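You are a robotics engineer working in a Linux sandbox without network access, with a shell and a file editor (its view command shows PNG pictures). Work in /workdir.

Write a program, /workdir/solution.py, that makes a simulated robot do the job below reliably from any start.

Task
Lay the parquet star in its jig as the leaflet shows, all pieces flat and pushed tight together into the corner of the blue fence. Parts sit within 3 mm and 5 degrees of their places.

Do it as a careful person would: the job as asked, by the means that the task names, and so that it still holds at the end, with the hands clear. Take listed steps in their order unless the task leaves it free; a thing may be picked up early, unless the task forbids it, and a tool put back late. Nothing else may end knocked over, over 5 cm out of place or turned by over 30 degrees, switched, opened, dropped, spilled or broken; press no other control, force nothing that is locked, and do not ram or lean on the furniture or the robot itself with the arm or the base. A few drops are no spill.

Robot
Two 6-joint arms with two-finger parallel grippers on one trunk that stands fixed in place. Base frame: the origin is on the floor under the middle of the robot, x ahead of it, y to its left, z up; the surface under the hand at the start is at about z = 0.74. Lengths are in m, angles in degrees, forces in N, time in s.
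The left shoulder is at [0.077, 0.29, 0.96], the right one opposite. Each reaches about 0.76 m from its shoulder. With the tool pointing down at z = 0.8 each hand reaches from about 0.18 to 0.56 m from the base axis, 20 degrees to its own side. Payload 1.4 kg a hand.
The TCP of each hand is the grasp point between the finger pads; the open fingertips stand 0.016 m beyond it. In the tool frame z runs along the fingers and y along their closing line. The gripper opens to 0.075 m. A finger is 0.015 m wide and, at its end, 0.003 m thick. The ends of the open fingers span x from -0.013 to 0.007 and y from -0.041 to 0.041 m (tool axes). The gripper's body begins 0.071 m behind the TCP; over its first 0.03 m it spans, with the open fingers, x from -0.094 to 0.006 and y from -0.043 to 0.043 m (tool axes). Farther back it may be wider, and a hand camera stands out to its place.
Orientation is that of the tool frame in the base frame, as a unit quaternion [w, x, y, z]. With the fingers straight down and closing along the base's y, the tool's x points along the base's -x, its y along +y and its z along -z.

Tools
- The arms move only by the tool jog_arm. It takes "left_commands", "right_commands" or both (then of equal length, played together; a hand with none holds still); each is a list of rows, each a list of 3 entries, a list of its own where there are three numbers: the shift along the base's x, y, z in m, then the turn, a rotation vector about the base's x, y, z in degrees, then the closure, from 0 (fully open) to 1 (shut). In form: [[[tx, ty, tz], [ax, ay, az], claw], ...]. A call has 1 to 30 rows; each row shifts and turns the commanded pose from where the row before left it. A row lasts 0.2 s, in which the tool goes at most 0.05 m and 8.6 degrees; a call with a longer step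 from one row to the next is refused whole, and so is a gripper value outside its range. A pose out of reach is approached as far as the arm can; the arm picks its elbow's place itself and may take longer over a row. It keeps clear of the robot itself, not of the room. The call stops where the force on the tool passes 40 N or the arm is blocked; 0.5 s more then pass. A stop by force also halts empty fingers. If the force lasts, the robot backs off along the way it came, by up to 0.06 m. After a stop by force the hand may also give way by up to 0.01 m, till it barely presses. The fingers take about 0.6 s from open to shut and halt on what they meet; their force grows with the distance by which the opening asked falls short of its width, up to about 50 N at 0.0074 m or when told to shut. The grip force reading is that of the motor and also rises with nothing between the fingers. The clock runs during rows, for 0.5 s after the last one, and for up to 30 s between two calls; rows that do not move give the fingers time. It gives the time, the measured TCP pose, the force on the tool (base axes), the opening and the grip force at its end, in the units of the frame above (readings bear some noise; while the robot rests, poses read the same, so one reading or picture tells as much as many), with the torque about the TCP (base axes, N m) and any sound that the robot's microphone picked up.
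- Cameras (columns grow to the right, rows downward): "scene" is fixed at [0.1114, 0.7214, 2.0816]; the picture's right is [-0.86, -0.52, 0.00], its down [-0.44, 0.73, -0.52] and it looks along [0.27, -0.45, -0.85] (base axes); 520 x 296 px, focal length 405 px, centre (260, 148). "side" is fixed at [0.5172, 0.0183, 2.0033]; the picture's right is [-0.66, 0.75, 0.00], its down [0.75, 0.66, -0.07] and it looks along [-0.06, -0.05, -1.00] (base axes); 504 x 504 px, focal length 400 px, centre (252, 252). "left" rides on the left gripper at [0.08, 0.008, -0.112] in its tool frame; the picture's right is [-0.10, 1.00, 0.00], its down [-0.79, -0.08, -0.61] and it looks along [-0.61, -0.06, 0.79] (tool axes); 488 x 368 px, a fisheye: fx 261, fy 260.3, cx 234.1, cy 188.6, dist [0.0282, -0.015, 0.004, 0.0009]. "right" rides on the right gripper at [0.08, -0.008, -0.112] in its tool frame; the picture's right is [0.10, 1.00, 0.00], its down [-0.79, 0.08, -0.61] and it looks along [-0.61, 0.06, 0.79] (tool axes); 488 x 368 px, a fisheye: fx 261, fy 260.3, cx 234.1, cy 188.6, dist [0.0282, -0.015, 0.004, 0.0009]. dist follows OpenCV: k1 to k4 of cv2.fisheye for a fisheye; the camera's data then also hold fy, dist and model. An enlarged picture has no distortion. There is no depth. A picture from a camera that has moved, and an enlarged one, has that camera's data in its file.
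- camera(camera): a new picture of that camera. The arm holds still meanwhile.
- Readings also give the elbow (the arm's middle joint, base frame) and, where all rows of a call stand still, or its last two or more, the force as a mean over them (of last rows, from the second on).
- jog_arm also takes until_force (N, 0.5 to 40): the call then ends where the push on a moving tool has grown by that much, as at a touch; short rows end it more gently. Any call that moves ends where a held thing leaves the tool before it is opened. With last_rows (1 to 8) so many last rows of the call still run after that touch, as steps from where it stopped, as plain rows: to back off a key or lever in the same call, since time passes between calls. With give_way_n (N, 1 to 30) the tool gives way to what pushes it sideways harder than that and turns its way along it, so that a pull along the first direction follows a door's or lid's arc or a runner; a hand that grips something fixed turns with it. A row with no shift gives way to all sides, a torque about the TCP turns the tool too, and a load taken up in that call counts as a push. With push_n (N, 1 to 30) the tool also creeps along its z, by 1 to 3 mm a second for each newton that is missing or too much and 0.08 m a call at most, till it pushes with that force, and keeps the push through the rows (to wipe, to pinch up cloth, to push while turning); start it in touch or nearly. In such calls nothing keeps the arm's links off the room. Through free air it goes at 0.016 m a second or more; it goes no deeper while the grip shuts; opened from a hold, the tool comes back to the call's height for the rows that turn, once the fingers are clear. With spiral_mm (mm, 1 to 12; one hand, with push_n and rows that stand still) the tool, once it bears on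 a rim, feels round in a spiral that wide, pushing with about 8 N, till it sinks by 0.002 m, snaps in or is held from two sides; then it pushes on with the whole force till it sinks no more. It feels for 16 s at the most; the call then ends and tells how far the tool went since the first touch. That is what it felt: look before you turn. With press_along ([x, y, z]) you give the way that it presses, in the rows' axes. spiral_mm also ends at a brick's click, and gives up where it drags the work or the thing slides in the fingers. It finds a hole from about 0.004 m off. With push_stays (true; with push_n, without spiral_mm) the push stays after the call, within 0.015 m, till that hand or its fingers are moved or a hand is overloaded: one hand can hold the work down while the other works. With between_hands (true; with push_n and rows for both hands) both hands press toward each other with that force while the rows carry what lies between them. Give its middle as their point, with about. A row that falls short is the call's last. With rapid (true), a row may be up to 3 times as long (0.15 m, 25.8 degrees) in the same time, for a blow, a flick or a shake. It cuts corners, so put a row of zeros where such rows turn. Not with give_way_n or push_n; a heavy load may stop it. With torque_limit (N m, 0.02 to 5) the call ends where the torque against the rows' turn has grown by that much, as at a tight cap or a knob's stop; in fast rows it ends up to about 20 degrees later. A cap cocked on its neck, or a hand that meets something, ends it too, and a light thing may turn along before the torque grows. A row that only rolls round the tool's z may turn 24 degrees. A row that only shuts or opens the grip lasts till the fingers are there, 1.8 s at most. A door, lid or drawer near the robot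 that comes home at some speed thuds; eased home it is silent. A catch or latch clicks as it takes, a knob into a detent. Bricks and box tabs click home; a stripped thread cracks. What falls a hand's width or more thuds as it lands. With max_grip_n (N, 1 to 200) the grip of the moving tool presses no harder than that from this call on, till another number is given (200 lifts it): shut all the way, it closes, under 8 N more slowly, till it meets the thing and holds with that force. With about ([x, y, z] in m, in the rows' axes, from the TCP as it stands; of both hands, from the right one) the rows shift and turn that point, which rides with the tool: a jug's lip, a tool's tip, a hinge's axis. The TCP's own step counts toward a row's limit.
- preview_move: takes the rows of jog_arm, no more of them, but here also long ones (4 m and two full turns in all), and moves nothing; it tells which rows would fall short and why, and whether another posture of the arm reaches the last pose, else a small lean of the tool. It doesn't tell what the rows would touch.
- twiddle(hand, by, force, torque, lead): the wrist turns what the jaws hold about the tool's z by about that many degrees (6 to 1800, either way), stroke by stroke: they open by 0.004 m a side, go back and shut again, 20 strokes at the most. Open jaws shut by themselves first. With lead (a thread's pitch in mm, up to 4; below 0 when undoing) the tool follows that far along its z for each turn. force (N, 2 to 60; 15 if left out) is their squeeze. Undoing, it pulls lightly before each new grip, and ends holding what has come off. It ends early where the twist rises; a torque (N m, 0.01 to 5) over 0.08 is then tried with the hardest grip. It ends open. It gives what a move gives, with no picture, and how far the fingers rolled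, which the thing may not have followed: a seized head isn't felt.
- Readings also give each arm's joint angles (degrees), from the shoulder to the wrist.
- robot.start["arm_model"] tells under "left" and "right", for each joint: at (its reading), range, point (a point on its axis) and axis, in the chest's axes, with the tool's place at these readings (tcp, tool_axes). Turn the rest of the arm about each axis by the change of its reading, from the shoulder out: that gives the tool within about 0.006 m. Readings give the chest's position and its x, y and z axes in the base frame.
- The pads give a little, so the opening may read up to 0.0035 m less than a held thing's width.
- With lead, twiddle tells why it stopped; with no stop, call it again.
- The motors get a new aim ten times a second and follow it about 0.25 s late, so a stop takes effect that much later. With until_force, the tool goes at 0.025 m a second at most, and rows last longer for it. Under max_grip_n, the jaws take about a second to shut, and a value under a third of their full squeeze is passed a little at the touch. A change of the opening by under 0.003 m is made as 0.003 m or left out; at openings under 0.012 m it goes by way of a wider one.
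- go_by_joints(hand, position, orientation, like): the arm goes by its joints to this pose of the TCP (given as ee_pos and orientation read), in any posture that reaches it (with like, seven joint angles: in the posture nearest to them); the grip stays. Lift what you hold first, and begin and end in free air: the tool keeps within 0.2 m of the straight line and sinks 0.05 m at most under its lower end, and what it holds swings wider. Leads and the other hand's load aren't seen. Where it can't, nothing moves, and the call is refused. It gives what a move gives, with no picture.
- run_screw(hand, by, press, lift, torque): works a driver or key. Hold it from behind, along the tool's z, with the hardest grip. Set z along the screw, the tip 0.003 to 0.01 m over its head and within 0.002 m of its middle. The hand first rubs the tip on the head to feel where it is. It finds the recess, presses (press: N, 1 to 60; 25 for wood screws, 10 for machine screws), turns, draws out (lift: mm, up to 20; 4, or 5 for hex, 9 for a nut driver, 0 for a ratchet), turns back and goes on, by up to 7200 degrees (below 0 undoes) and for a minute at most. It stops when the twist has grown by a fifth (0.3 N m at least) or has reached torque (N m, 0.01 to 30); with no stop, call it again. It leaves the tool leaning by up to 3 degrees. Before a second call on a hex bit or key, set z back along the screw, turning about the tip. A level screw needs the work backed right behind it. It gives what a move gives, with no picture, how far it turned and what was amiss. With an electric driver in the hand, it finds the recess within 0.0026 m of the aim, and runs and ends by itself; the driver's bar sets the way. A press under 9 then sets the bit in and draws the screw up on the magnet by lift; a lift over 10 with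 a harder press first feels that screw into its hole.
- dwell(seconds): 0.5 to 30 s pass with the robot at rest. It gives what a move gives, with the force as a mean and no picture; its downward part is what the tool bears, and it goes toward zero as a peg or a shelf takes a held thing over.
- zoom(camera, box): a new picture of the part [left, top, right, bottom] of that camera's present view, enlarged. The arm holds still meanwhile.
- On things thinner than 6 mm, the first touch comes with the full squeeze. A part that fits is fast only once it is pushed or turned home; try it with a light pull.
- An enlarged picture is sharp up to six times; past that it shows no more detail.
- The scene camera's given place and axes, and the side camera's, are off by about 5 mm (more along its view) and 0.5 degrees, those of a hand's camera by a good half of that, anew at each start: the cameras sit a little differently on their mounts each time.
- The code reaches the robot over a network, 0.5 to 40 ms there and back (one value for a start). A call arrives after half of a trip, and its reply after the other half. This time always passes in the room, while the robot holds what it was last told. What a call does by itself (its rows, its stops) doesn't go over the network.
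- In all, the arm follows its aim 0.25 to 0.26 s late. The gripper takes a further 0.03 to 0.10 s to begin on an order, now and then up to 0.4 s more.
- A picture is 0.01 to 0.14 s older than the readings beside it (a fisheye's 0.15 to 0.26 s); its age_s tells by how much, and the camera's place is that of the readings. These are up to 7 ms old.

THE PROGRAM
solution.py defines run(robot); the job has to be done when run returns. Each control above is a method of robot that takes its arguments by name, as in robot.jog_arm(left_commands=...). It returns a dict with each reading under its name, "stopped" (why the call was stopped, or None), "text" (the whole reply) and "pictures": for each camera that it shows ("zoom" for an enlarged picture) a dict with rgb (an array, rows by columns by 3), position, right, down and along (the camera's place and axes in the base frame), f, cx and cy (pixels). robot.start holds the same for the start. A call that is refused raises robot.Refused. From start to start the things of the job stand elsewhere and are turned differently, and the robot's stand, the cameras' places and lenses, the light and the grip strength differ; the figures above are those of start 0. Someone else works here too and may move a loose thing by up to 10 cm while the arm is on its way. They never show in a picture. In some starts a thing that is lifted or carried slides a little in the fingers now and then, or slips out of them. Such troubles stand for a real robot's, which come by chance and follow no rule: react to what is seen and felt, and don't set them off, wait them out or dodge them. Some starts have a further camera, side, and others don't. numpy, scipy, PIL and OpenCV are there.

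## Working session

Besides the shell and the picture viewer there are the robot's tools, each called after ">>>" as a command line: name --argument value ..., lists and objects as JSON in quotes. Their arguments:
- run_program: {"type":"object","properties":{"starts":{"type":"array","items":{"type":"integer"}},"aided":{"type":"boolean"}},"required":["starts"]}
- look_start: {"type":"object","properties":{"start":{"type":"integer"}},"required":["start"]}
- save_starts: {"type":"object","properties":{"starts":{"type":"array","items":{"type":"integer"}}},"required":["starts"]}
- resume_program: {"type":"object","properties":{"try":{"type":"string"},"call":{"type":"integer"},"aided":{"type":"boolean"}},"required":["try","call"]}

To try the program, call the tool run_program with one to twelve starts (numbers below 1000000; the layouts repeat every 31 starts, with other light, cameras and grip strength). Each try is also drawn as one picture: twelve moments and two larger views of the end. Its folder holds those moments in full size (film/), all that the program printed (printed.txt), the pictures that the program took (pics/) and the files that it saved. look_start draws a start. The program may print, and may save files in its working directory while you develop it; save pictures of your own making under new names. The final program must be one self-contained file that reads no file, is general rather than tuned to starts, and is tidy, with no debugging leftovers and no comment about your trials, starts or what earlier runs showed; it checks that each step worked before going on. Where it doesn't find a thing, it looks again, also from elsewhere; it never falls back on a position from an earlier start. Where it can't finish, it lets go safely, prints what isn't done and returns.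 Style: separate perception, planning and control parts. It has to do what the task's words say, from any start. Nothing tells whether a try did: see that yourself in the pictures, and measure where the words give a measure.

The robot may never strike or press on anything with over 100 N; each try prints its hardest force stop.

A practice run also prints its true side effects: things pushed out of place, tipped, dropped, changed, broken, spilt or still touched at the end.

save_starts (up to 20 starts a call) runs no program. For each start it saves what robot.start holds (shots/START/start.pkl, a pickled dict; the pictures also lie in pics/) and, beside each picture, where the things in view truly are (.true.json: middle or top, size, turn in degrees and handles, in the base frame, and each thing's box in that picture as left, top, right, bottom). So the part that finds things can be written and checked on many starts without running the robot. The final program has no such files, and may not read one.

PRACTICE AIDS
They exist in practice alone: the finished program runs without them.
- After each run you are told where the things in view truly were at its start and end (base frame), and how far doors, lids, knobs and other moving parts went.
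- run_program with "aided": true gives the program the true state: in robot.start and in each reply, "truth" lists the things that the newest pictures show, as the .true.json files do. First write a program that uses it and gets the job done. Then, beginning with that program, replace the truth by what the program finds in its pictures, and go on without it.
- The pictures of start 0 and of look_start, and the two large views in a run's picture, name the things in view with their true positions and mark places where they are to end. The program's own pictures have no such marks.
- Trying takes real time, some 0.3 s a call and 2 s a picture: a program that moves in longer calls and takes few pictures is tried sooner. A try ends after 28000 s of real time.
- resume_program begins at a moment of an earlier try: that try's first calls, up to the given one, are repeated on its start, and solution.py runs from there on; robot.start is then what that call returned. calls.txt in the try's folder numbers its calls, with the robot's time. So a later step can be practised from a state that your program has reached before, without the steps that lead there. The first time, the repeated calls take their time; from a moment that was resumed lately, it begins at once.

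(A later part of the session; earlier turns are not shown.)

```bash
cd /workdir; sed -n 1,330p src/f_plan.py
```

```text
from e_slide import *

# ======================================================================================
# Planning: free room, ways through the air and viewpoints
# ======================================================================================

CRUISE = BOARD + THICKNESS + 15 * MM
FINGER_HEIGHT = 4.5 * MM
LEAST_JOINT_ROOM = 1 * DEG


class Room:
    """What the hands have to keep clear of."""

    def __init__(self, world, but=None):
        self.world = world
        self.pieces = [piece for piece in world.pieces if piece.present and piece is not but]
        self.board = placed(BOARD_OUTLINE, world.jig.pose)
        self.fences = [placed(fence, world.jig.pose) for fence in FENCES]
        self.prisms = world.prisms(but)
        self.leaflet = world.leaflet.planes(world.jig)

    def walls(self, level):
        """The fixed things that stop a piece sliding at this level."""
        return self.fences if level == BOARD else [self.board, self.world.leaflet.outline(self.world.jig)]

    def piece_gap(self, shape, poses, level):
        others = [piece.outline for piece in self.pieces if piece.level + THICKNESS > level]
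        return least_gap(placed(shape.outline, poses), self.walls(level) + others)

    def finger_gap(self, postures, openings):
        gaps = np.full(postures.shape[:-1], np.inf)
        for level in {top for _, top in self.prisms}:
            prints, low = finger_prints(postures, openings, level + 2.5 * MM)
            apart = np.full(low.shape, np.inf)
            apart[low] = least_gap(prints[low], [outline for outline, top in self.prisms if top == level])
            gaps = np.minimum(gaps, apart.min(-1))
        return gaps

    def leaflet_gap(self, points):
        return (points @ self.leaflet[:, :3].T + self.leaflet[:, 3]).max(-1)

    def body_gap(self, postures, openings=MAX_OPENING):
        """The room between the gripper, but for its fingertips, and anything else."""
        tools = tool_frame(postures)
        points, fingers = apply(tools, BODY_POINTS), apply(tools[..., None, :, :], finger_corners(openings)[..., 0, :, :])
        gaps = np.minimum(points[..., 2] - TABLE, self.leaflet_gap(points))
        low = points[..., 2] < CRUISE
        points, apart = points[low], gaps[low]
        for outline, top in self.prisms:
            apart = np.minimum(apart, np.maximum(outside(points[:, :2], outline) - 6 * MM, points[:, 2] - top))
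        gaps[low] = apart
        return np.minimum(gaps.min(-1), self.leaflet_gap(fingers).min((-1, -2)))

    def joint_room(self, hand, postures):
        return arm_room(hand, self.world.joints_for(hand, tool_frame(postures))) - LEAST_JOINT_ROOM

    def working_room(self, hand, postures, level):
        """The joint room at postures on a level and straight above them, where the hand comes from."""
        return np.minimum(self.joint_room(hand, postures), self.joint_room(hand, shifted(postures, (0, 0, CRUISE - level))))

    def misgiving(self, postures):
        """A cost for postures like those at which a hand has failed before."""
        costs = np.zeros(postures.shape[:-1])
        for failed in self.world.mishaps:
            costs += 3 * np.exp(-(length(postures[..., :3] - failed[:3]) / (10 * MM)) ** 2
                                - (length(wrap(postures[..., 3:] - failed[3:])) / (15 * DEG)) ** 2)
        return costs


def shifted(postures, by):
    by = np.asarray(by, float)
    return postures + np.pad(by, [(0, 0)] * (by.ndim - 1) + [(0, 6 - by.shape[-1])])


def cruising(postures, load=None):
    """The postures, raised as far as is needed to pass over the pieces."""
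    points = np.vstack([HULL_POINTS, load.corners]) if load else HULL_POINTS
    lowest = apply(tool_frame(postures), points)[..., 2].min(-1)
    return shifted(postures, np.multiply.outer(np.maximum(CRUISE - lowest, 0), (0, 0, 1)))


def line(start, goal, stride):
    """Postures, one for each row, that lead straight to the goal with a gentle start and end."""
    change = np.r_[goal[:3] - start[:3], wrap(goal[3:] - start[3:])]
    time = np.linspace(0, 1, 3 + int(max(length(change[:3]) / stride, abs(change[3:]).max() / (3 * DEG))))[1:]
    return start + np.outer(time**2 * (3 - 2 * time), change)


def route(world, hand, start, goal, load=None):
    """Postures, one for each row, that swing a hand smoothly about its shoulder to the goal."""
    middle = shoulder(hand)[:2]
    ends = np.array([start, goal])
    azimuths = bearing(ends[:, :2] - middle)
    ends[:, :2], ends[:, 3] = np.c_[azimuths, length(ends[:, :2] - middle)], wrap(ends[:, 3] - azimuths)
    span = (abs(ends[1] - ends[0]) / DEG * (1.5, 2.5, 2.5, 0.6, 1, 0.6)).max()
    room, options = Room(world) if world.jig else None, []
    for tuck in (0, 0.02, 0.05, 0.1, 0.16):
        time = np.linspace(0, 1, 3 + int(max(1.4 * np.sqrt(span), span / 3.5) + 40 * tuck))[1:]
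        share = time**3 * (10 - 15 * time + 6 * time**2)
        path = ends[0] + np.outer(share, ends[1] - ends[0])
        radii = path[:, 1] - tuck * np.sin(np.pi * share)
        path[:, 3], path[:, :2] = path[:, 3] + path[:, 0], middle + radii[:, None] * direction(path[:, 0])
        path = cruising(path, load)
        if room is None:
            return path
        points = apply(tool_frame(path[:-1]), np.vstack([HULL_POINTS, load.corners]) if load else HULL_POINTS)
        fault = max(3 * MM - room.leaflet_gap(points).min(), 0) + 0.1 * max(-room.joint_room(hand, path[:-1]).min() - 3 * DEG, 0)
        if fault == 0:
            return path
        options.append((fault, path))
    return min(options, key=lambda option: option[0])[1]


def viewpoint(world, hand, corners, near, shunned=(), distance=0.19):
    """A posture, not far from `near` and unlike those shunned, that sees these points steeply from above."""
    room = Room(world)
    points = np.vstack([corners.mean(0), corners])
    azimuth = bearing(points[0, :2] - shoulder(hand)[:2])
    headings = np.r_[azimuth + np.arange(-60, 61, 20) * DEG, near[3]]
    heading, tilt, beyond, height = np.array(list(itertools.product(
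        headings, np.arange(-10, 41, 10) * DEG, np.arange(-0.16, 0.09, 0.02), (0.05, 0.08, 0.12, 0.17)))).T
    postures = posture(points[0] + raised(beyond[:, None] * direction(heading), height), heading, tilt)
    cameras = tool_frame(postures) @ world.mounts[hand]
    sight, local = points[0] - cameras[:, :3, 3], apply(inverse(cameras), points)
    slant = np.arccos(-sight[:, 2] / length(sight))
    aside, above = np.moveaxis(np.arcsin(local[..., :2] / length(local)[..., None]) * (1, -1) / DEG, -1, 0)
    cut_off = np.maximum(np.maximum(abs(above - 22) - 14, abs(aside) - 44), 0)
    cost = ((slant / (25 * DEG)) ** 2 + ((length(sight) - distance) / 0.08) ** 2 + ((above[:, 0] - 20) / 7) ** 2
            + np.minimum(cut_off / 5, 1.5).sum(1)
            + length(postures[:, :3] - near[:3]) / 0.15 + abs(wrap(heading - near[3])) / (60 * DEG))
    for other in shunned:
        cost += 4 * np.exp(-(length(postures[:, :3] - other[:3]) / 0.06) ** 2 - (wrap(heading - other[3]) / (30 * DEG)) ** 2)
    cost += 1e3 * np.maximum(8 * DEG - room.joint_room(hand, postures), 0)
    best = np.argsort(cost)[:200]
    return postures[best[np.argmin(cost[best] + 1e4 * np.maximum(15 * MM - room.body_gap(postures[best]), 0))]]


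# ======================================================================================
# Planning: gripping a piece and putting it down
# ======================================================================================

TILTS = np.array([-15, 0, 12, 24, 35, 45]) * DEG
TILT_COSTS = np.array([0.35, 0.05, 0, 0.1, 0.4, 1.4])
GRIP_WIDTH = {MAPLE: SLANT, WALNUT: SLANT, SQUARE: SIDE, TRIANGLE: SLANT, STRIP: BORDER}
RELEASE = 2.5 * MM
PUT_DOWN_OFFSETS = np.array([0, 3, 6, 9, 12, 15, 19, 24, 30, 38, 48, 60, 75, 95, 120]) * MM
SECOND_CARRY = 4.0


def grip_table(headings, shifts=(0,), middle=(0, 0)):
    """Rows of (x, y, heading, cost) in a piece's frame; a shift moves the grip along its heading."""
    return np.array([(*(middle + shift * MM * direction(heading * DEG)), heading * DEG, (shift / 22) ** 2)
                     for heading in headings for shift in shifts])


GRIPS = {MAPLE: grip_table((22.5, -22.5, 157.5, -157.5)), WALNUT: grip_table((22.5, -22.5, 157.5, -157.5)),
         SQUARE: grip_table((0, 90, 180, -90), (0, -14)), TRIANGLE: grip_table((0, 180), middle=(0, SLANT / 6)),
         STRIP: grip_table((0, 180), (0, -18, 18, -36))}


@dataclass
class Carry:
    """Grip a piece at one posture and put it down at a pose in the jig's frame."""
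    hand: str
    piece: Thing
    posture: np.ndarray
    opening: float
    goal: np.ndarray
    final: bool
    cost: float


def grip_postures(shape, poses, level):
    """The postures that grip a piece lying at these poses, as (pose, grip, tilt, posture)."""
    headings = (poses[:, None, 2] + GRIPS[shape][:, 2])[..., None]
    lead = (9 * MM * TILTS - 3 * MM)[:, None] * direction(headings)
    heights = level + FINGER_HEIGHT + 6 * MM * abs(np.sin(TILTS))
    return posture(raised(placed(GRIPS[shape][:, :2], poses)[:, :, None] + lead, heights), headings, TILTS)


def grip_costs(room, shape, poses, level, margin, clearance=0.5 * MM):
    """The cost of having the fingers, this far off, round a piece, as (pose, hand, grip, tilt)."""
    postures = grip_postures(shape, poses, level)
    spare = np.stack([room.working_room(hand, postures, level) for hand in HANDS], 1)
    usable = (spare > 0).any(1)
    gaps = np.full(usable.shape, -1.0)
    gaps[usable] = room.finger_gap(postures[usable], GRIP_WIDTH[shape] + 2 * margin)
    usable &= gaps > clearance
    usable[usable] = room.body_gap(postures[usable], GRIP_WIDTH[shape] + 2 * margin) > 3 * MM
    costs = 2 * np.exp(-np.maximum(gaps - clearance, 0) / (2 * MM)) + room.misgiving(postures)
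    costs = costs[:, None] + np.exp(-np.maximum(spare, 0) / (6 * DEG))
    return np.where(usable[:, None] & (spare > 0), costs, np.inf)


def alike(shape, poses):
    """The poses, with those in which the piece looks the same, as (turn, pose, xy and yaw)."""
    return poses + np.multiply.outer(np.arange(0, 6, shape.period), (0, 0, 1))[:, None]


def put_down_choices(room, shape, target):
    """For each (hand, grip, tilt) the best pose from which the piece can slide to target, and its cost."""
    jig = room.world.jig.pose
    offsets = -np.array([(u, v, 0) for u, v in itertools.product(PUT_DOWN_OFFSETS, repeat=2)])
    way = compose(jig, target + np.linspace(1, 0, 10)[:, None, None] * offsets)
    gaps = room.piece_gap(shape, way, BOARD)
    usable = (gaps[0] > 2 * MM) & (gaps.min(0) > min(gaps[-1, 0], 0) - MM) & (outside(way[0, :, :2], room.board) < -16 * MM)
    if not usable.any():
        return None, np.full((len(HANDS), len(GRIPS[shape]), len(TILTS)), np.inf)
    costs = length(offsets) / (14 * MM) + 3 * np.exp(-np.maximum(gaps[0], 0) / (2.5 * MM))
    costs = costs[usable, None, None, None] + grip_costs(room, shape, way[0, usable], BOARD, RELEASE)
    return (target + offsets[usable])[costs.argmin(0)], costs.min(0)


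def resting_places(room, shape, rng, count=160):
    """Poses, among the pieces' first places or on the board, at which one has room all round."""
    area = room.world.work_area
    poses = rng.uniform((*area.min(0), -np.pi), (*area.max(0), np.pi), (8000, 3))
    poses = poses[(length(poses[:, :2] - (0.2, 0)) < 0.42) & (outside(poses[:, :2], area) < -shape.radius / 3)]
    on_board = outside(placed(shape.outline, poses), room.board).max(1) < 0.4 * shape.radius - 15 * MM
    for level, among in ((BOARD, poses[on_board]), (TABLE, poses[~on_board])):
        yield level, among[room.piece_gap(shape, among, level) > 15 * MM][:count]


def plan_carry(world, piece, target, rng, hands=tuple(HANDS), clearance=2.5 * MM):
    """The cheapest way to bring a piece near its target, if need be by way of a resting place.

    With no target, the piece is only taken off the board.
    """
    room, shape = Room(world, but=piece), piece.shape
    poses = alike(shape, piece.pose)[:, 0]
    handling = GRIPS[shape][:, 3, None] + TILT_COSTS
    picks = grip_costs(room, shape, poses, piece.level, 3 * MM, clearance) + handling
    picks[:, [hand not in hands for hand in HANDS]] = np.inf
    if np.isinf(picks).all():
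        return None
    options = []
    if target is not None:
        goals, puts = put_down_choices(room, shape, target)
        if goals is None:
            return None
        costs = picks + puts
        choice = np.unravel_index(costs.argmin(), costs.shape)
        options.append((costs[choice], choice, goals[choice[1:]], True))
    if target is None or options[0][0] > (puts + handling).min() + SECOND_CARRY:
        for level, places in resting_places(room, shape, rng):
            if not len(places) or (target is None and level == BOARD):
                continue
            places = alike(shape, places)
            there = grip_costs(room, shape, places.reshape(-1, 3), level, 6 * MM).reshape(places.shape[:2] + picks.shape[1:])
            onward = 0 if target is None else (there + handling + puts).min((0, 2, 3, 4))
            onward = onward + SECOND_CARRY + length(places[0, :, :2] - (0.35, 0)) / 0.3
            costs = picks[None] + (there[0] + onward[:, None, None, None])[:, None]
            place, *choice = np.unravel_index(costs.argmin(), costs.shape)
            options.append((costs.min(), choice, relative(world.jig.pose, places[0, place]), False))
    cost, (turned, hand, grip, tilt), goal, final = min(options, key=lambda option: option[0], default=(np.inf, [0] * 4, 0, 0))
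    if np.isinf(cost):
        return None
    at = grip_postures(shape, poses, piece.level)[turned, grip, tilt]
    margin = 3 * MM + np.clip(room.finger_gap(at[None], GRIP_WIDTH[shape] + 6 * MM)[0] / 2 - MM, 0, 6 * MM)
    goal = goal - (0, 0, turned * shape.period)
    return Carry(list(HANDS)[hand], piece, at, min(GRIP_WIDTH[shape] + 2 * margin, MAX_OPENING), goal, final, cost)


def holding(load, pose, level):
    """The posture at which a load lies at this pose."""
    return upright_posture(lying(pose, level) @ inverse(load.grasp)) * (1, 1, 1, 1, 1, 0)


# ======================================================================================
# Planning: pushes, chosen by trying many in the simulation
# ======================================================================================

PIECE, HAND, WAY, SIDEWAYS, HEADING, TILT, ROLL, OPENING, RUN_UP = range(9)
LEAST_GAIN = 0.4
DRAG_SLACK, TIPPING_LEAD = 7 * MM, 12 * MM
DRAG_TILTS = np.array([48, 56, 62]) * DEG
PUSH_JIGGLE = np.array([0, 0, 7 * DEG, 3 * MM, 4 * DEG, 2 * DEG, 0, 0, 0.5 * MM])


@dataclass
class Push:
    """Lower the fingertips at a posture and move them level; `outcome` holds the poses expected.

    In a drag they press on the piece's top."""
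    hand: str
    piece: Thing
    posture: np.ndarray
    opening: float
    stroke: np.ndarray
    outcome: dict
    gain: float
    drag: bool = False


class PushSearch:
    """Looks for the push after which cost(poses of the pieces) is least."""

    def __init__(self, world, pieces, cost, longest, rng):
        self.room, self.pieces, self.cost, self.rng = Room(world), pieces, cost, rng
        self.level, self.steps = pieces[0].level, int(longest / SLIDE_STEP)
        self.poses = np.array([piece.pose for piece in pieces])
        self.outlines = np.array([piece.outline for piece in pieces])

    def draw(self, shares, ways, scatter, hands, count=3000):
        """Random pushes on the pieces, each about along its way."""
        rng, rows = self.rng, np.arange(count)
        pushes = np.zeros((count, 9))
        pushes[:, PIECE] = piece = rng.choice(len(shares), count, p=shares / shares.sum())
        pushes[:, HAND] = hand = rng.choice([list(HANDS).index(name) for name in hands], count)
        pushes[:, WAY] = way = ways[piece] + rng.normal(0, scatter, count)
        outlines = self.outlines[piece] - self.poses[piece, None, :2]
        sideways = cross(direction(way)[:, None], outlines)
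        share = np.where(rng.random(count) < 0.5, rng.normal(0, 0.2, count), rng.uniform(-1, 1, count))
        pushes[:, SIDEWAYS] = abs(share) * np.where(share > 0, sideways.max(1), sideways.min(1))
        faces, sides = -normals(outlines), length(np.roll(outlines, -1, 1) - outlines)
        face = ((faces * direction(way)[:, None]).sum(-1) * (sides > MM) + rng.uniform(0, 0.4, (count, 4))).argmax(1)
        offset = self.poses[piece, :2] - np.array([shoulder(name)[:2] for name in HANDS])[hand]
        style = rng.choice(4, count, p=(0.4, 0.15, 0.3, 0.15))
        square_on = bearing(faces[rows, face]) + np.pi * rng.integers(0, 2, count) + np.pi / 2 * (style == 1)
        pushes[:, HEADING] = np.where(style < 2, square_on, bearing(offset) + rng.normal(0, 20 * DEG, count))
        pushes[:, TILT] = np.clip((length(offset) - 0.45) * 3.6 + rng.normal(0.1, 0.22, count), -10 * DEG, 50 * DEG)
        widest = np.clip(sides[rows, face] - 18 * MM, 14 * MM, MAX_OPENING)
        pushes[:, OPENING] = (style == 0) * (rng.random(count) < 0.8) * widest * rng.choice((0.75, 1), count)
        stretched = (length(offset) > 0.63) & (style != 0) & (rng.random(count) < (length(offset) - 0.6) / 0.1)
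        pushes[stretched, HEADING] = (bearing(offset) + rng.normal(0, 6 * DEG, count))[stretched]
        pushes[stretched, TILT] = rng.uniform(45, 66, stretched.sum()) * DEG
        pushes[stretched, ROLL] = rng.uniform(-90, 90, stretched.sum()) * DEG
        pushes[:, RUN_UP] = rng.uniform(3 * MM, 7 * MM, count)
        return pushes
```

```bash
cd /workdir; sed -n 330,600p src/f_plan.py; cat src/e_slide.py
```

```text
        return pushes

    def prepare(self, pushes, most):
        """The pushes that a hand can make, with their first postures, longest strokes and effort."""
        ways, piece = direction(pushes[:, WAY]), pushes[:, PIECE].astype(int)
        starts = posture(np.zeros(3), *pushes[:, [HEADING, TILT, ROLL]].T)
        tips = apply(tool_frame(starts)[:, None], finger_corners(pushes[:, OPENING])[:, :, 0])
        starts[:, 2] = self.level + FINGER_HEIGHT + MM - tips[..., 2].min((1, 2))
        prints, _ = finger_prints(starts, pushes[:, OPENING], self.level + THICKNESS)
        starts[:, :2] = self.poses[piece, :2] + pushes[:, [SIDEWAYS]] * ways[:, ::-1] * (-1, 1) - 0.17 * ways
        for _ in range(7):
            apart = gap(prints + starts[:, None, None, :2], self.outlines[piece, None]).min(1)
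            starts[:, :2] += (apart - pushes[:, RUN_UP])[:, None] * ways
        keep = np.flatnonzero(apart < pushes[:, RUN_UP] + MM)
        keep = keep[self.spare(pushes[keep], starts[keep]) > 0]
        gaps = self.room.finger_gap(starts[keep], pushes[keep, OPENING])
        keep, gaps = keep[gaps > MM][:most], gaps[gaps > MM][:most]
        pushes, starts = pushes[keep], starts[keep]
        marks = np.linspace(0, self.steps, 8)
        path = shifted(starts[:, None], SLIDE_STEP * marks[:, None] * ways[keep, None])
        free = np.cumprod((self.spare(pushes, path) > 0) & (self.room.body_gap(path, pushes[:, [OPENING]]) > 3 * MM), 1).sum(1)
        effort = np.exp(-gaps / (1.5 * MM)) + 0.1 * abs(pushes[:, ROLL]) + 0.1 * np.maximum(pushes[:, TILT] - 0.6, 0)
        effort += self.room.misgiving(starts) + 0.3 * np.exp(-self.spare(pushes, starts) / (4 * DEG))
        return pushes[free > 1], starts[free > 1], marks[free - 1][free > 1], effort[free > 1]

    def spare(self, pushes, postures):
        """The joint room that each push's hand has at its postures."""
        spare = np.zeros(postures.shape[:-1])
        for index, hand in enumerate(HANDS):
            own = pushes[:, HAND] == index
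            spare[own] = self.room.working_room(hand, postures[own], self.level)
        return spare

    def rate(self, pushes, starts, longest, effort, repeats=1):
        """The cost after each push and each step of it, over repeats with errors, and the poses."""
        errors = self.rng.normal(0, 1, (repeats, 3)) * (np.arange(repeats) > 0)[:, None]
        prints, _ = finger_prints(starts, pushes[:, OPENING], self.level + THICKNESS)
        erring = prints + 1.3 * MM * errors[:, None, None, None, :2]
        poses = slide([piece.shape for piece in self.pieces], self.poses, self.room.walls(self.level),
                      erring.reshape(-1, 2, 4, 2), np.tile(direction(pushes[:, WAY]), (repeats, 1)), self.steps + 1,
                      np.repeat(np.exp(0.35 * errors[:, 2]), len(pushes)))
        costs = self.cost(poses).reshape(repeats, len(pushes), -1).mean(0)
        steps = np.arange(self.steps + 1)
        costs = sum(share * costs[:, np.maximum(steps + lag, 0)] for lag, share in zip(range(-3, 2), (0.1, 0.2, 0.3, 0.3, 0.1)))
        costs += effort[:, None] + 0.025 * steps + self.tipping(pushes, prints, poses)
        return np.where(steps <= longest[:, None], costs, np.inf), poses

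    def tipping(self, pushes, prints, poses):
        """A cost for the steps in which an overhanging finger bears near a sharp corner, which may tip the piece."""
        piece = pushes[:, PIECE].astype(int)
        stout = np.array([np.inf if piece.shape is SQUARE else piece.shape.radius - 17 * MM for piece in self.pieces])
        middles = poses[np.arange(len(pushes)), :, piece, :2]
        moving = length(np.diff(middles, axis=1)) > 0.1 * MM
        middles = middles - SLIDE_STEP * np.arange(middles.shape[1])[:, None] * direction(pushes[:, [WAY]])
        levers = ((middles[:, 1:, None, None] - prints[:, None]) * normals(prints)[:, None]).sum(-1).max(-1).min(-1)
        overhang = pushes[:, [TILT]] * (np.cos(pushes[:, [WAY]] - pushes[:, [HEADING]]) < 0.2)
        return np.interp(overhang, (28 * DEG, 42 * DEG), (0, 1.5)) * np.cumsum(moving & (levers > stout[piece, None]), 1)

    def best(self, pushes):
        """The best of these pushes and of their neighbours, or None if none is worth making."""
        for most, kept in ((200, 10), (110, 8)):
            batch = self.prepare(pushes, most)
            if not len(batch[0]):
                return None
            leaders = np.argsort(self.rate(*batch)[0].min(1))[:kept]
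            batch = [part[leaders] for part in batch]
            jiggled = np.tile(batch[0], (30, 1))
            pushes = np.vstack([batch[0], jiggled + self.rng.normal(0, 1, jiggled.shape) * PUSH_JIGGLE])
        costs, poses = self.rate(*batch, repeats=9)
        index, step = np.unravel_index(costs.argmin(), costs.shape)
        push, start = batch[0][index], batch[1][index]
        gain = float(self.cost(self.poses[None, None])[0, 0] - costs.min())
        if gain < LEAST_GAIN:
            return None
        return Push(list(HANDS)[int(push[HAND])], self.pieces[int(push[PIECE])], start, push[OPENING],
                    step * SLIDE_STEP * direction(push[WAY]), dict(zip(self.pieces, poses[index, max(step - 1, 0)])), gain)

    def best_drag(self, hands):
        """The best way to draw the first piece along a free path with a finger laid on its top."""
        piece, steps, ways = self.pieces[0], np.arange(self.steps + 1), direction(np.arange(0, 360, 10) * DEG)
        poses = np.tile(self.poses, (len(ways), len(steps), 1, 1))
        poses[:, :, 0, :2] += SLIDE_STEP * steps[:, None] * ways[:, None]
        gaps = Room(self.room.world, but=piece).piece_gap(piece.shape, poses[:, :, 0], self.level)
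        costs = np.where(np.cumprod(gaps > min(gaps[0, 0], 3 * MM) - 0.3 * MM, 1), self.cost(poses) + 0.025 * steps, np.inf)
        gains = costs[0, 0] - costs
        hand = min(hands, key=lambda hand: length(piece.pose[:2] - shoulder(hand)[:2]))
        plans = []
        for side, tilt, opening in itertools.product((1, -1), DRAG_TILTS, (0, 35 * MM)):
            heading = bearing(piece.pose[:2] - shoulder(hand)[:2]) - side * 16 * DEG
            postures, touches, wedges = finger_on_top(piece, heading, tilt, side * np.pi / 2, opening)
            usable = (self.room.joint_room(hand, postures) > 0) & (self.room.body_gap(postures, opening) > 6 * MM)
            if not usable.any():
                continue
            postures, touches, wedges = postures[usable], touches[usable], wedges[usable]
            steady = np.tanh(-outside(touches + TIPPING_LEAD * ways[:, None, None], piece.outline) / (5 * MM))
            holds = np.clip(0.3 + np.moveaxis(wedges @ ways.T, -1, 0), 0, 1)
            odds = (steady * holds).mean(-1) - 0.07 * self.room.misgiving(postures) - 2 * length(touches[:, 0] - piece.pose[:2])
            for way, touch in enumerate(odds.argmax(1)):
                slip = outside(touches[touch, 0] + (SLIDE_STEP * steps[:, None] + TIPPING_LEAD / 2) * ways[way], piece.outline)
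                step = gains[way, :max((slip < 0).sum(), 7)].argmax()
                plans.append(Push(hand, piece, postures[touch], opening, (step * SLIDE_STEP + DRAG_SLACK) * ways[way],
                                  {piece: poses[way, step, 0]}, gains[way, step] * odds[way, touch] * (1 - tilt / 4), drag=True))
        for plan in sorted(plans, key=lambda plan: -plan.gain):
            end = shifted(plan.posture, plan.stroke)[None]
            if plan.gain > LEAST_GAIN and self.room.body_gap(end, plan.opening) > 6 * MM and self.room.joint_room(hand, end) > 0:
                return plan
        return None


def finger_on_top(piece, heading, tilt, roll, opening):
    """Postures that lay a slanting finger on a piece; for each, and for some errors of it, where the
    finger touches and which way it wedges the piece. It wedges where its tip reaches over an edge."""
    bare = posture(np.zeros(3), heading, tilt, roll)
    edges = min(apply(tool_frame(bare), finger_corners(opening)[:, :2, 2:]), key=lambda finger: finger[..., 2].min())
    tip = edges[0].mean(0)
    underside = np.linspace(edges[0], edges[1], 14)[:9]
    underside = np.concatenate([underside.mean(1, keepdims=True), underside], 1).reshape(-1, 3) - tip
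    errors = np.vstack([(0, 0), 3 * MM * direction(np.arange(6) * np.pi / 3)])
    tips = piece.pose[:2] + np.array(list(itertools.product(np.arange(-36, 37, 2) * MM, repeat=2)))
    points = tips[:, None, None] + errors[:, None] + underside[:, :2]
    over = outside(points, piece.outline) < 0
    usable, first = over.any(-1).all(-1), over.argmax(-1)
    touches = np.take_along_axis(points, first[..., None, None], 2)[usable, :, 0]
    across = normals(piece.outline)
    crossed = (touches @ across.T - (across * piece.outline).sum(1)).argmax(-1)
    return (shifted(bare, raised(tips[usable], piece.level + THICKNESS) - tip), touches,
            -across[crossed] * (first[usable, :, None] > 2))


def misfit(shape, poses, target):
    """About how far a piece's corners are from where they belong."""
    return np.hypot(length(poses[..., :2] - target[:2]), 0.7 * shape.radius * wrap(poses[..., 2] - target[2], shape.period))


def plan_seating(world, targets, rng, hands=tuple(HANDS)):
    """The push that brings pieces nearest to their targets, given as (pose, tolerance) in the room."""
    pieces = list(targets) + [piece for piece in world.pieces if piece.present and piece.level == BOARD and piece not in targets]

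    def cost(poses):
        return sum(np.hypot(misfit(piece.shape, poses[:, :, i], target), tolerance) / MM
                   for i, (piece, (target, tolerance)) in enumerate(targets.items()))

    errors = np.array([misfit(piece.shape, piece.pose, target) for piece, (target, _) in targets.items()])
    ways = np.array([bearing(target[:2] - piece.pose[:2] + MM) for piece, (target, _) in targets.items()])
    search = PushSearch(world, pieces, cost, min(errors.max() * 1.2 + 22 * MM, 80 * MM), rng)
    return search.best(search.draw(errors**2, ways, 30 * DEG, hands))


def grip_reach():
    """How far from its shoulder a hand grips, for headings from 0 to 180 degrees off the arm's."""
    radii = np.arange(0.3, 0.75, 0.004)
    tips = raised(shoulder("left")[:2] + np.outer(radii, (1, 0)), TABLE + 8 * MM)[:, None, None]
    low = posture(tips, np.arange(0, 181, 5)[:, None] * DEG, TILTS)
    spare = joint_room(backward("left", tool_frame(np.stack([low, shifted(low, (0, 0, CRUISE - TABLE))])))).min(0)
    return (radii[:, None] * (spare > LEAST_JOINT_ROOM).any(-1)).max(0)


GRIP_REACH = grip_reach()
NEAREST_GRIP = 0.26


def grip_lack(shape, poses, others, margin):
    """About how far a piece has to move before a hand can grip it among these outlines."""
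    points, headings = placed(GRIPS[shape][:, :2], poses), poses[..., None, 2] + GRIPS[shape][:, 2]
    arms = points - np.array([shoulder(hand)[:2] for hand in HANDS]).reshape((2,) + (1,) * (points.ndim - 1) + (2,))
    reach = np.interp(abs(wrap(headings - bearing(arms))), np.arange(0, 181, 5) * DEG, GRIP_REACH)
    out_of_reach = np.maximum(np.maximum((length(arms) - reach).min(0), NEAREST_GRIP - points[..., 0]) + margin, 0)
    pads = np.array(list(itertools.product((-14 * MM, 0, 14 * MM), np.array([-1, 1]) * (GRIP_WIDTH[shape] / 2 + 5 * MM))))
    pads = (points[..., None, :] + rotated(pads, headings[..., None])).reshape(poses.shape[:-1] + (-1, 2))
    across = normals(others)
    apart = (across @ pads.swapaxes(-1, -2)[..., None, :, :] - (across * others).sum(-1)[..., None]).max(-2).min(-2)
    cramped = np.maximum(5 * MM + margin / 2 - apart.reshape(headings.shape + (-1,)).min(-1), 0)
    return (out_of_reach + 1.5 * cramped + 8 * MM * GRIPS[shape][:, 3]).min(-1)


def plan_fetch(world, piece, margin, rng, hands=tuple(HANDS)):
    """The push or drag that brings a piece nearest to where it can be gripped."""
    pieces = [piece] + [other for other in world.pieces if other is not piece and other.present
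                        and other.level == piece.level and gap(other.outline, piece.outline) < 0.11]
    walls = Room(world).walls(piece.level)
    shoulders = np.array([shoulder(hand)[:2] for hand in HANDS])

    def remoteness(poses):
        beyond = np.maximum(length(poses[..., None, :2] - shoulders).min(-1) - 0.7 + 4 * margin, 0)
        return 1.5 * beyond + 3 * np.maximum(outside(poses[..., :2], world.work_area) + 10 * MM, 0)

    def cost(poses):
        some = poses[:, ::3]
        others = [placed(other.shape.outline, some[:, :, i]) for i, other in enumerate(pieces) if i]
        others = np.stack(others + [np.broadcast_to(wall, some.shape[:2] + wall.shape) for wall in walls], 2)
        shoved = length(some[:, :, 1:, :2] - search.poses[1:, :2]).sum(-1) * (0.1 if piece.level == TABLE else 1)
        total = grip_lack(piece.shape, some[:, :, 0], others, margin) + remoteness(some).sum(-1) + shoved
        return np.repeat(total, 3, 1)[:, :poses.shape[1]] / (3 * MM)

    search = PushSearch(world, pieces, cost, 84 * MM, rng)
    shares = np.array([4.0] + [gap(other.outline, piece.outline) < 15 * MM for other in pieces[1:]])
    drag = search.best_drag(hands)
    if drag and length(piece.pose[:2] - shoulders).min() > 0.675:
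        return drag
    push = search.best(search.draw(shares, np.full(len(pieces), np.pi), 80 * DEG, hands, 5000))
    return max(filter(None, (push, drag)), key=lambda plan: plan.gain, default=None)


# ======================================================================================
# Planning: getting a piece to lie flat again
# ======================================================================================

RAKE_STROKES = np.arange(5, 240, 5) * MM


def reach_of(polygon, way):
    """How far a polygon reaches from its origin along a way."""
    across = normals(polygon)
    return ((across * polygon).sum(1) / np.maximum(across @ way, 1e-9)).min() * way


def rake_ways(world, piece, at):
    """The ways to topple a standing piece or to sweep one off what it rests on, each with its
    cost, the stroke that it takes, and the height of the piece's edge where it is to be pushed."""
    shape, standing = piece.shape, abs(at[2, 2]) < 0.5
    rim = apply(at, raised(along(closed(inset(shape.outline, -4 * MM)), 6 * MM)[0], THICKNESS / 2))
    normal = direction(bearing(at[:2, 2]))
    for way in (normal, -normal) if standing else direction(np.arange(0, 360, 15) * DEG):
        if standing:
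            strokes, landing = np.array([35 * MM]), rim[None, :, :2] + (rim[:, 2:] - rim[:, 2].min() + 6 * MM) * way
            edge = apply(at, raised(reach_of(shape.outline, at[2, :2])[None], THICKNESS / 2))[0, 2]
        else:
            strokes, landing = RAKE_STROKES, rim[:, :2] + RAKE_STROKES[:, None, None] * way
            edge = apply(at, raised(reach_of(shape.outline, -way @ at[:2, :2])[None], THICKNESS))[0, 2]
        heights = world.ground(landing, piece)
        uneven = (heights > np.minimum(heights.min(1, keepdims=True), BOARD)).mean(1)
        costs = strokes / 0.04 + 2.5 * (uneven > 0) + 8 * uneven
        costs += np.maximum(outside(landing.mean(1), world.work_area) + 10 * MM, 0) / (5 * MM)
        costs += 10 * (outside(landing, world.leaflet.outline(world.jig)).min(1) < 0)
        yield way, costs.min(), strokes[costs.argmin()], edge


def plan_rake(world, piece, at, hands=tuple(HANDS)):
    """A push, high above everything else, after which a piece at this frame should lie flat.

    A standing strip is too low to be pushed over, so it is dragged over by its top.
    """
    room, standing, options = Room(world, but=piece), abs(at[2, 2]) < 0.5, []
    drag, depths = standing and piece.shape is STRIP, np.array([8, 11] if standing else [1, 4, 7, 10, 13]) * MM
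    points = apply(at, piece.shape.edge_points)
    middle, top = apply(at, np.array([(0, 0, THICKNESS / 2)]))[0, :2], points[:, 2].max()
    for (way, cost, stroke, edge), hand in itertools.product(list(rake_ways(world, piece, at)), hands):
        headings = np.r_[bearing(middle - shoulder(hand)[:2]) + np.arange(-60, 61, 20) * DEG, bearing(way), bearing(-way)]
        heading, tilt, depth = np.array(list(itertools.product(headings, np.array([0, 18, 36, 50]) * DEG, depths))).T
        foremost = 6 * MM * np.sin(tilt) * (-1 if drag else np.sign(direction(heading) @ way))
        starts = posture(raised(np.tile(middle, (len(depth), 1)), edge - depth - foremost), heading, tilt)
        lead = ((finger_prints(starts, 0 * depth, top)[0] - middle) @ way).max((1, 2))
        rear = ((middle - points[abs(cross(way, points[:, :2] - middle)) < 14 * MM, :2]) @ way).max()
        on_top = 2 * MM * way + 5 * MM * (tilt[:, None] > 0) * direction(heading)
        starts = shifted(starts, on_top if drag else -np.outer(lead + rear + 6 * MM, way))
        path = shifted(starts[:, None], np.outer(np.linspace(0, stroke + 10 * MM, 3 + int(stroke / (15 * MM))), way))
        usable = np.flatnonzero((room.working_room(hand, path, TABLE) > 0).all(1))
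        if len(usable):
            path, shut = path[usable], np.zeros(path[usable].shape[:2])
            free = (room.finger_gap(shifted(path, (0, 0, -2 * MM)), shut) > MM) & (room.body_gap(path, shut) > 3 * MM)
            costs = cost + room.misgiving(starts) + tilt / 2 + (lead / (8 * MM) + depth / (4 * MM) if standing else -depth / (5 * MM))
            options += [(costs[i], hand, starts[i], (stroke + 10 * MM) * way) for i in usable[free.all(1)]]
    if not options:
        return None
    cost, hand, start, stroke = min(options, key=lambda option: option[0])
    return Push(hand, piece, start, 0, stroke, {}, -cost, drag)
from d_world import *

# ======================================================================================
# Planning: how pieces slide when the fingertips push them
# ======================================================================================

SLIDE_STEP = 2 * MM
WOOD_FRICTION, FINGER_FRICTION = 0.5, 0.35
FRICTION_RADIUS = 0.78
FINGER_MOBILITY = 0.3
LONGEST_STRETCH = 5 * MM


def contacts(first, second):
    """For pairs of quadrilaterals: their gap, the normal toward the second, and the two points
    at which they meet first, with the gaps there."""
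    rows = np.arange(len(first))
    both = np.stack([first, second], 1)
    across = normals(both)
    apart = ((across @ both[:, ::-1].swapaxes(-1, -2)).min(-1) - (across * both).sum(-1)).reshape(-1, 8)
    side, face = np.divmod(apart.argmax(1), 4)
    normal, start = across[rows, side, face], both[rows, side, face]
    facing = (across[rows, 1 - side] * normal[:, None]).sum(-1).argmin(1)
    ends = both[rows[:, None], 1 - side[:, None], (facing[:, None] + (0, 1)) % 4]
    span = length(both[rows, side, (face + 1) % 4] - start)[:, None]
    run = cross(normal[:, None], ends - start[:, None])
    kept = np.clip(run, 0, span)
    share = (kept - run[:, :1]) / np.minimum(run[:, 1:] - run[:, :1], -1e-9)
    points = ends[:, :1] + np.clip(share, 0, 1)[..., None] * (ends[:, 1:] - ends[:, :1])
    gaps = ((points - start[:, None]) * normal[:, None]).sum(-1) + (abs(share - 0.5) > 0.502)
    return apart.max(1), normal * (1 - 2 * side)[:, None], points, gaps


def contact_forces(jacobian, mobility, slack, friction, forces, rounds=40):
    """Normal and frictional forces that keep the contacts from closing further."""
    response = (jacobian.multiply(mobility) @ jacobian.T).tocsr()
    rate = 1 / (abs(response) @ np.ones(len(slack)) + 1e-9)
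    ahead, count = forces, len(friction)
    for _ in range(rounds):
        new = ahead - rate * (response @ ahead + slack)
        new[:count] = np.maximum(new[:count], 0)
        new[count:] = np.clip(new[count:], -friction * new[:count], friction * new[:count])
        ahead, forces = new + 0.8 * (new - forces), new
    return forces


def slide(shapes, poses, walls, prints, ways, steps, grippiness=1.0, parting=0.0):
    """Simulates pushes side by side and gives the poses as (push, step, piece, pose).

    Each push moves a pair of finger prints, held by a spring, along its way. Overlaps at the start
    are kept unless they are less than `parting`.
    """
    pushes, count = len(ways), len(shapes)
    outlines = np.array([shape.outline for shape in shapes] + list(walls))
    local = np.concatenate([np.broadcast_to(outlines, (pushes,) + outlines.shape), prints], 1)
    bodies = count + 2
    owner = np.r_[np.arange(count), [count] * len(walls), count + 1, count + 1].astype(int)
    state = np.tile(np.vstack([poses, np.zeros((2, 3))]), (pushes, 1, 1))
    mobility = [SQUARE.area / shape.area * np.array([1, 1, (FRICTION_RADIUS * shape.radius) ** -2]) for shape in shapes]
    mobility = np.tile(np.r_[np.ravel(mobility), 0, 0, 0, FINGER_MOBILITY, FINGER_MOBILITY, 0], pushes)
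    radii = np.array([shape.radius for shape in shapes] + [0, 0])
    first, second = np.array([(i, j) for i, j in itertools.combinations(range(len(owner)), 2)
                              if owner[i] != owner[j]]).T
    by_finger = owner[second] == count + 1
    friction = np.where(by_finger, FINGER_FRICTION, WOOD_FRICTION) * np.broadcast_to(grippiness, pushes)[:, None]
    resting = placed(local[0], state[0, owner])
    at_rest = np.where(by_finger, 0, gap(resting[first], resting[second]))
    apart, overlap = np.tile(at_rest, (pushes, 1)), at_rest * (at_rest < -parting)
    awake = np.tile((np.arange(bodies) == count + 1) | (parting > 0), (pushes, 1))
    forces = np.zeros((2, pushes, len(first), 2))
    history = [state[:, :count]]
    for step in range(1, steps + 1):
        push, pair = np.nonzero((apart < 2 * SLIDE_STEP) & (awake[:, owner[first]] | awake[:, owner[second]]))
        corners = [placed(local[push, part[pair]], state[push, owner[part[pair]]]) for part in (first, second)]
        apart[push, pair], normal, points, gaps = contacts(*corners)
        row, end = np.nonzero(gaps < 2 * SLIDE_STEP)
        push, pair = push[row], pair[row]
        meeting = owner[np.c_[first[pair], second[pair]]]
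        levers = points[row, end, None] - state[push[:, None], meeting, :2]
        axes = np.stack([normal[row], normal[row, ::-1] * (-1, 1)])[:, :, None] * np.array([[-1], [1]])
        entries = np.concatenate([axes, cross(levers, axes)[..., None]], -1)
        columns = np.broadcast_to(3 * (bodies * push[:, None] + meeting)[..., None] + np.arange(3), entries.shape)
        jacobian = sparse.csr_matrix((entries.ravel(), columns.ravel(), np.arange(0, entries.size + 1, 6)),
                                     shape=(2 * len(row), state.size))
        move = np.zeros_like(state)
        stretch = step * SLIDE_STEP * ways - state[:, -1, :2]
        move[:, -1, :2] = stretch * np.minimum(1, LONGEST_STRETCH / length(stretch))[:, None]
        slack = jacobian @ move.ravel() + np.r_[gaps[row, end] - overlap[pair], np.zeros(len(row))]
        found = contact_forces(jacobian, mobility, slack, friction[push, pair], forces[:, push, pair, end].ravel())
        forces[:] = 0
        forces[:, push, pair, end] = found.reshape(2, -1)
        move += (mobility * (jacobian.T @ found)).reshape(state.shape)
        state = state + move
        swept = length(move[..., :2]) + abs(move[..., 2]) * radii
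        awake |= swept > 0.02 * MM
        apart -= swept[:, owner[first]] + swept[:, owner[second]]
        history.append(state[:, :count])
    return np.stack(history, 1)


def part_overlaps(world):
    """Shifts the estimates of pieces on the board that reach a little into each other or the fence."""
    pieces = [piece for piece in world.pieces if piece.present and piece.level == BOARD]
    if pieces:
        fences, no_fingers = [placed(fence, world.jig.pose) for fence in FENCES], np.array([[box(8, 9, 8, 9)] * 2])
        poses = slide([piece.shape for piece in pieces], [piece.pose for piece in pieces], fences,
                      no_fingers, np.array([(1.0, 0)]), 3, grippiness=0, parting=3 * MM)[0, -1]
        for piece, pose in zip(pieces, poses):
            world.loosen(piece, pose - piece.pose)
            world.state[piece.index] = pose
```

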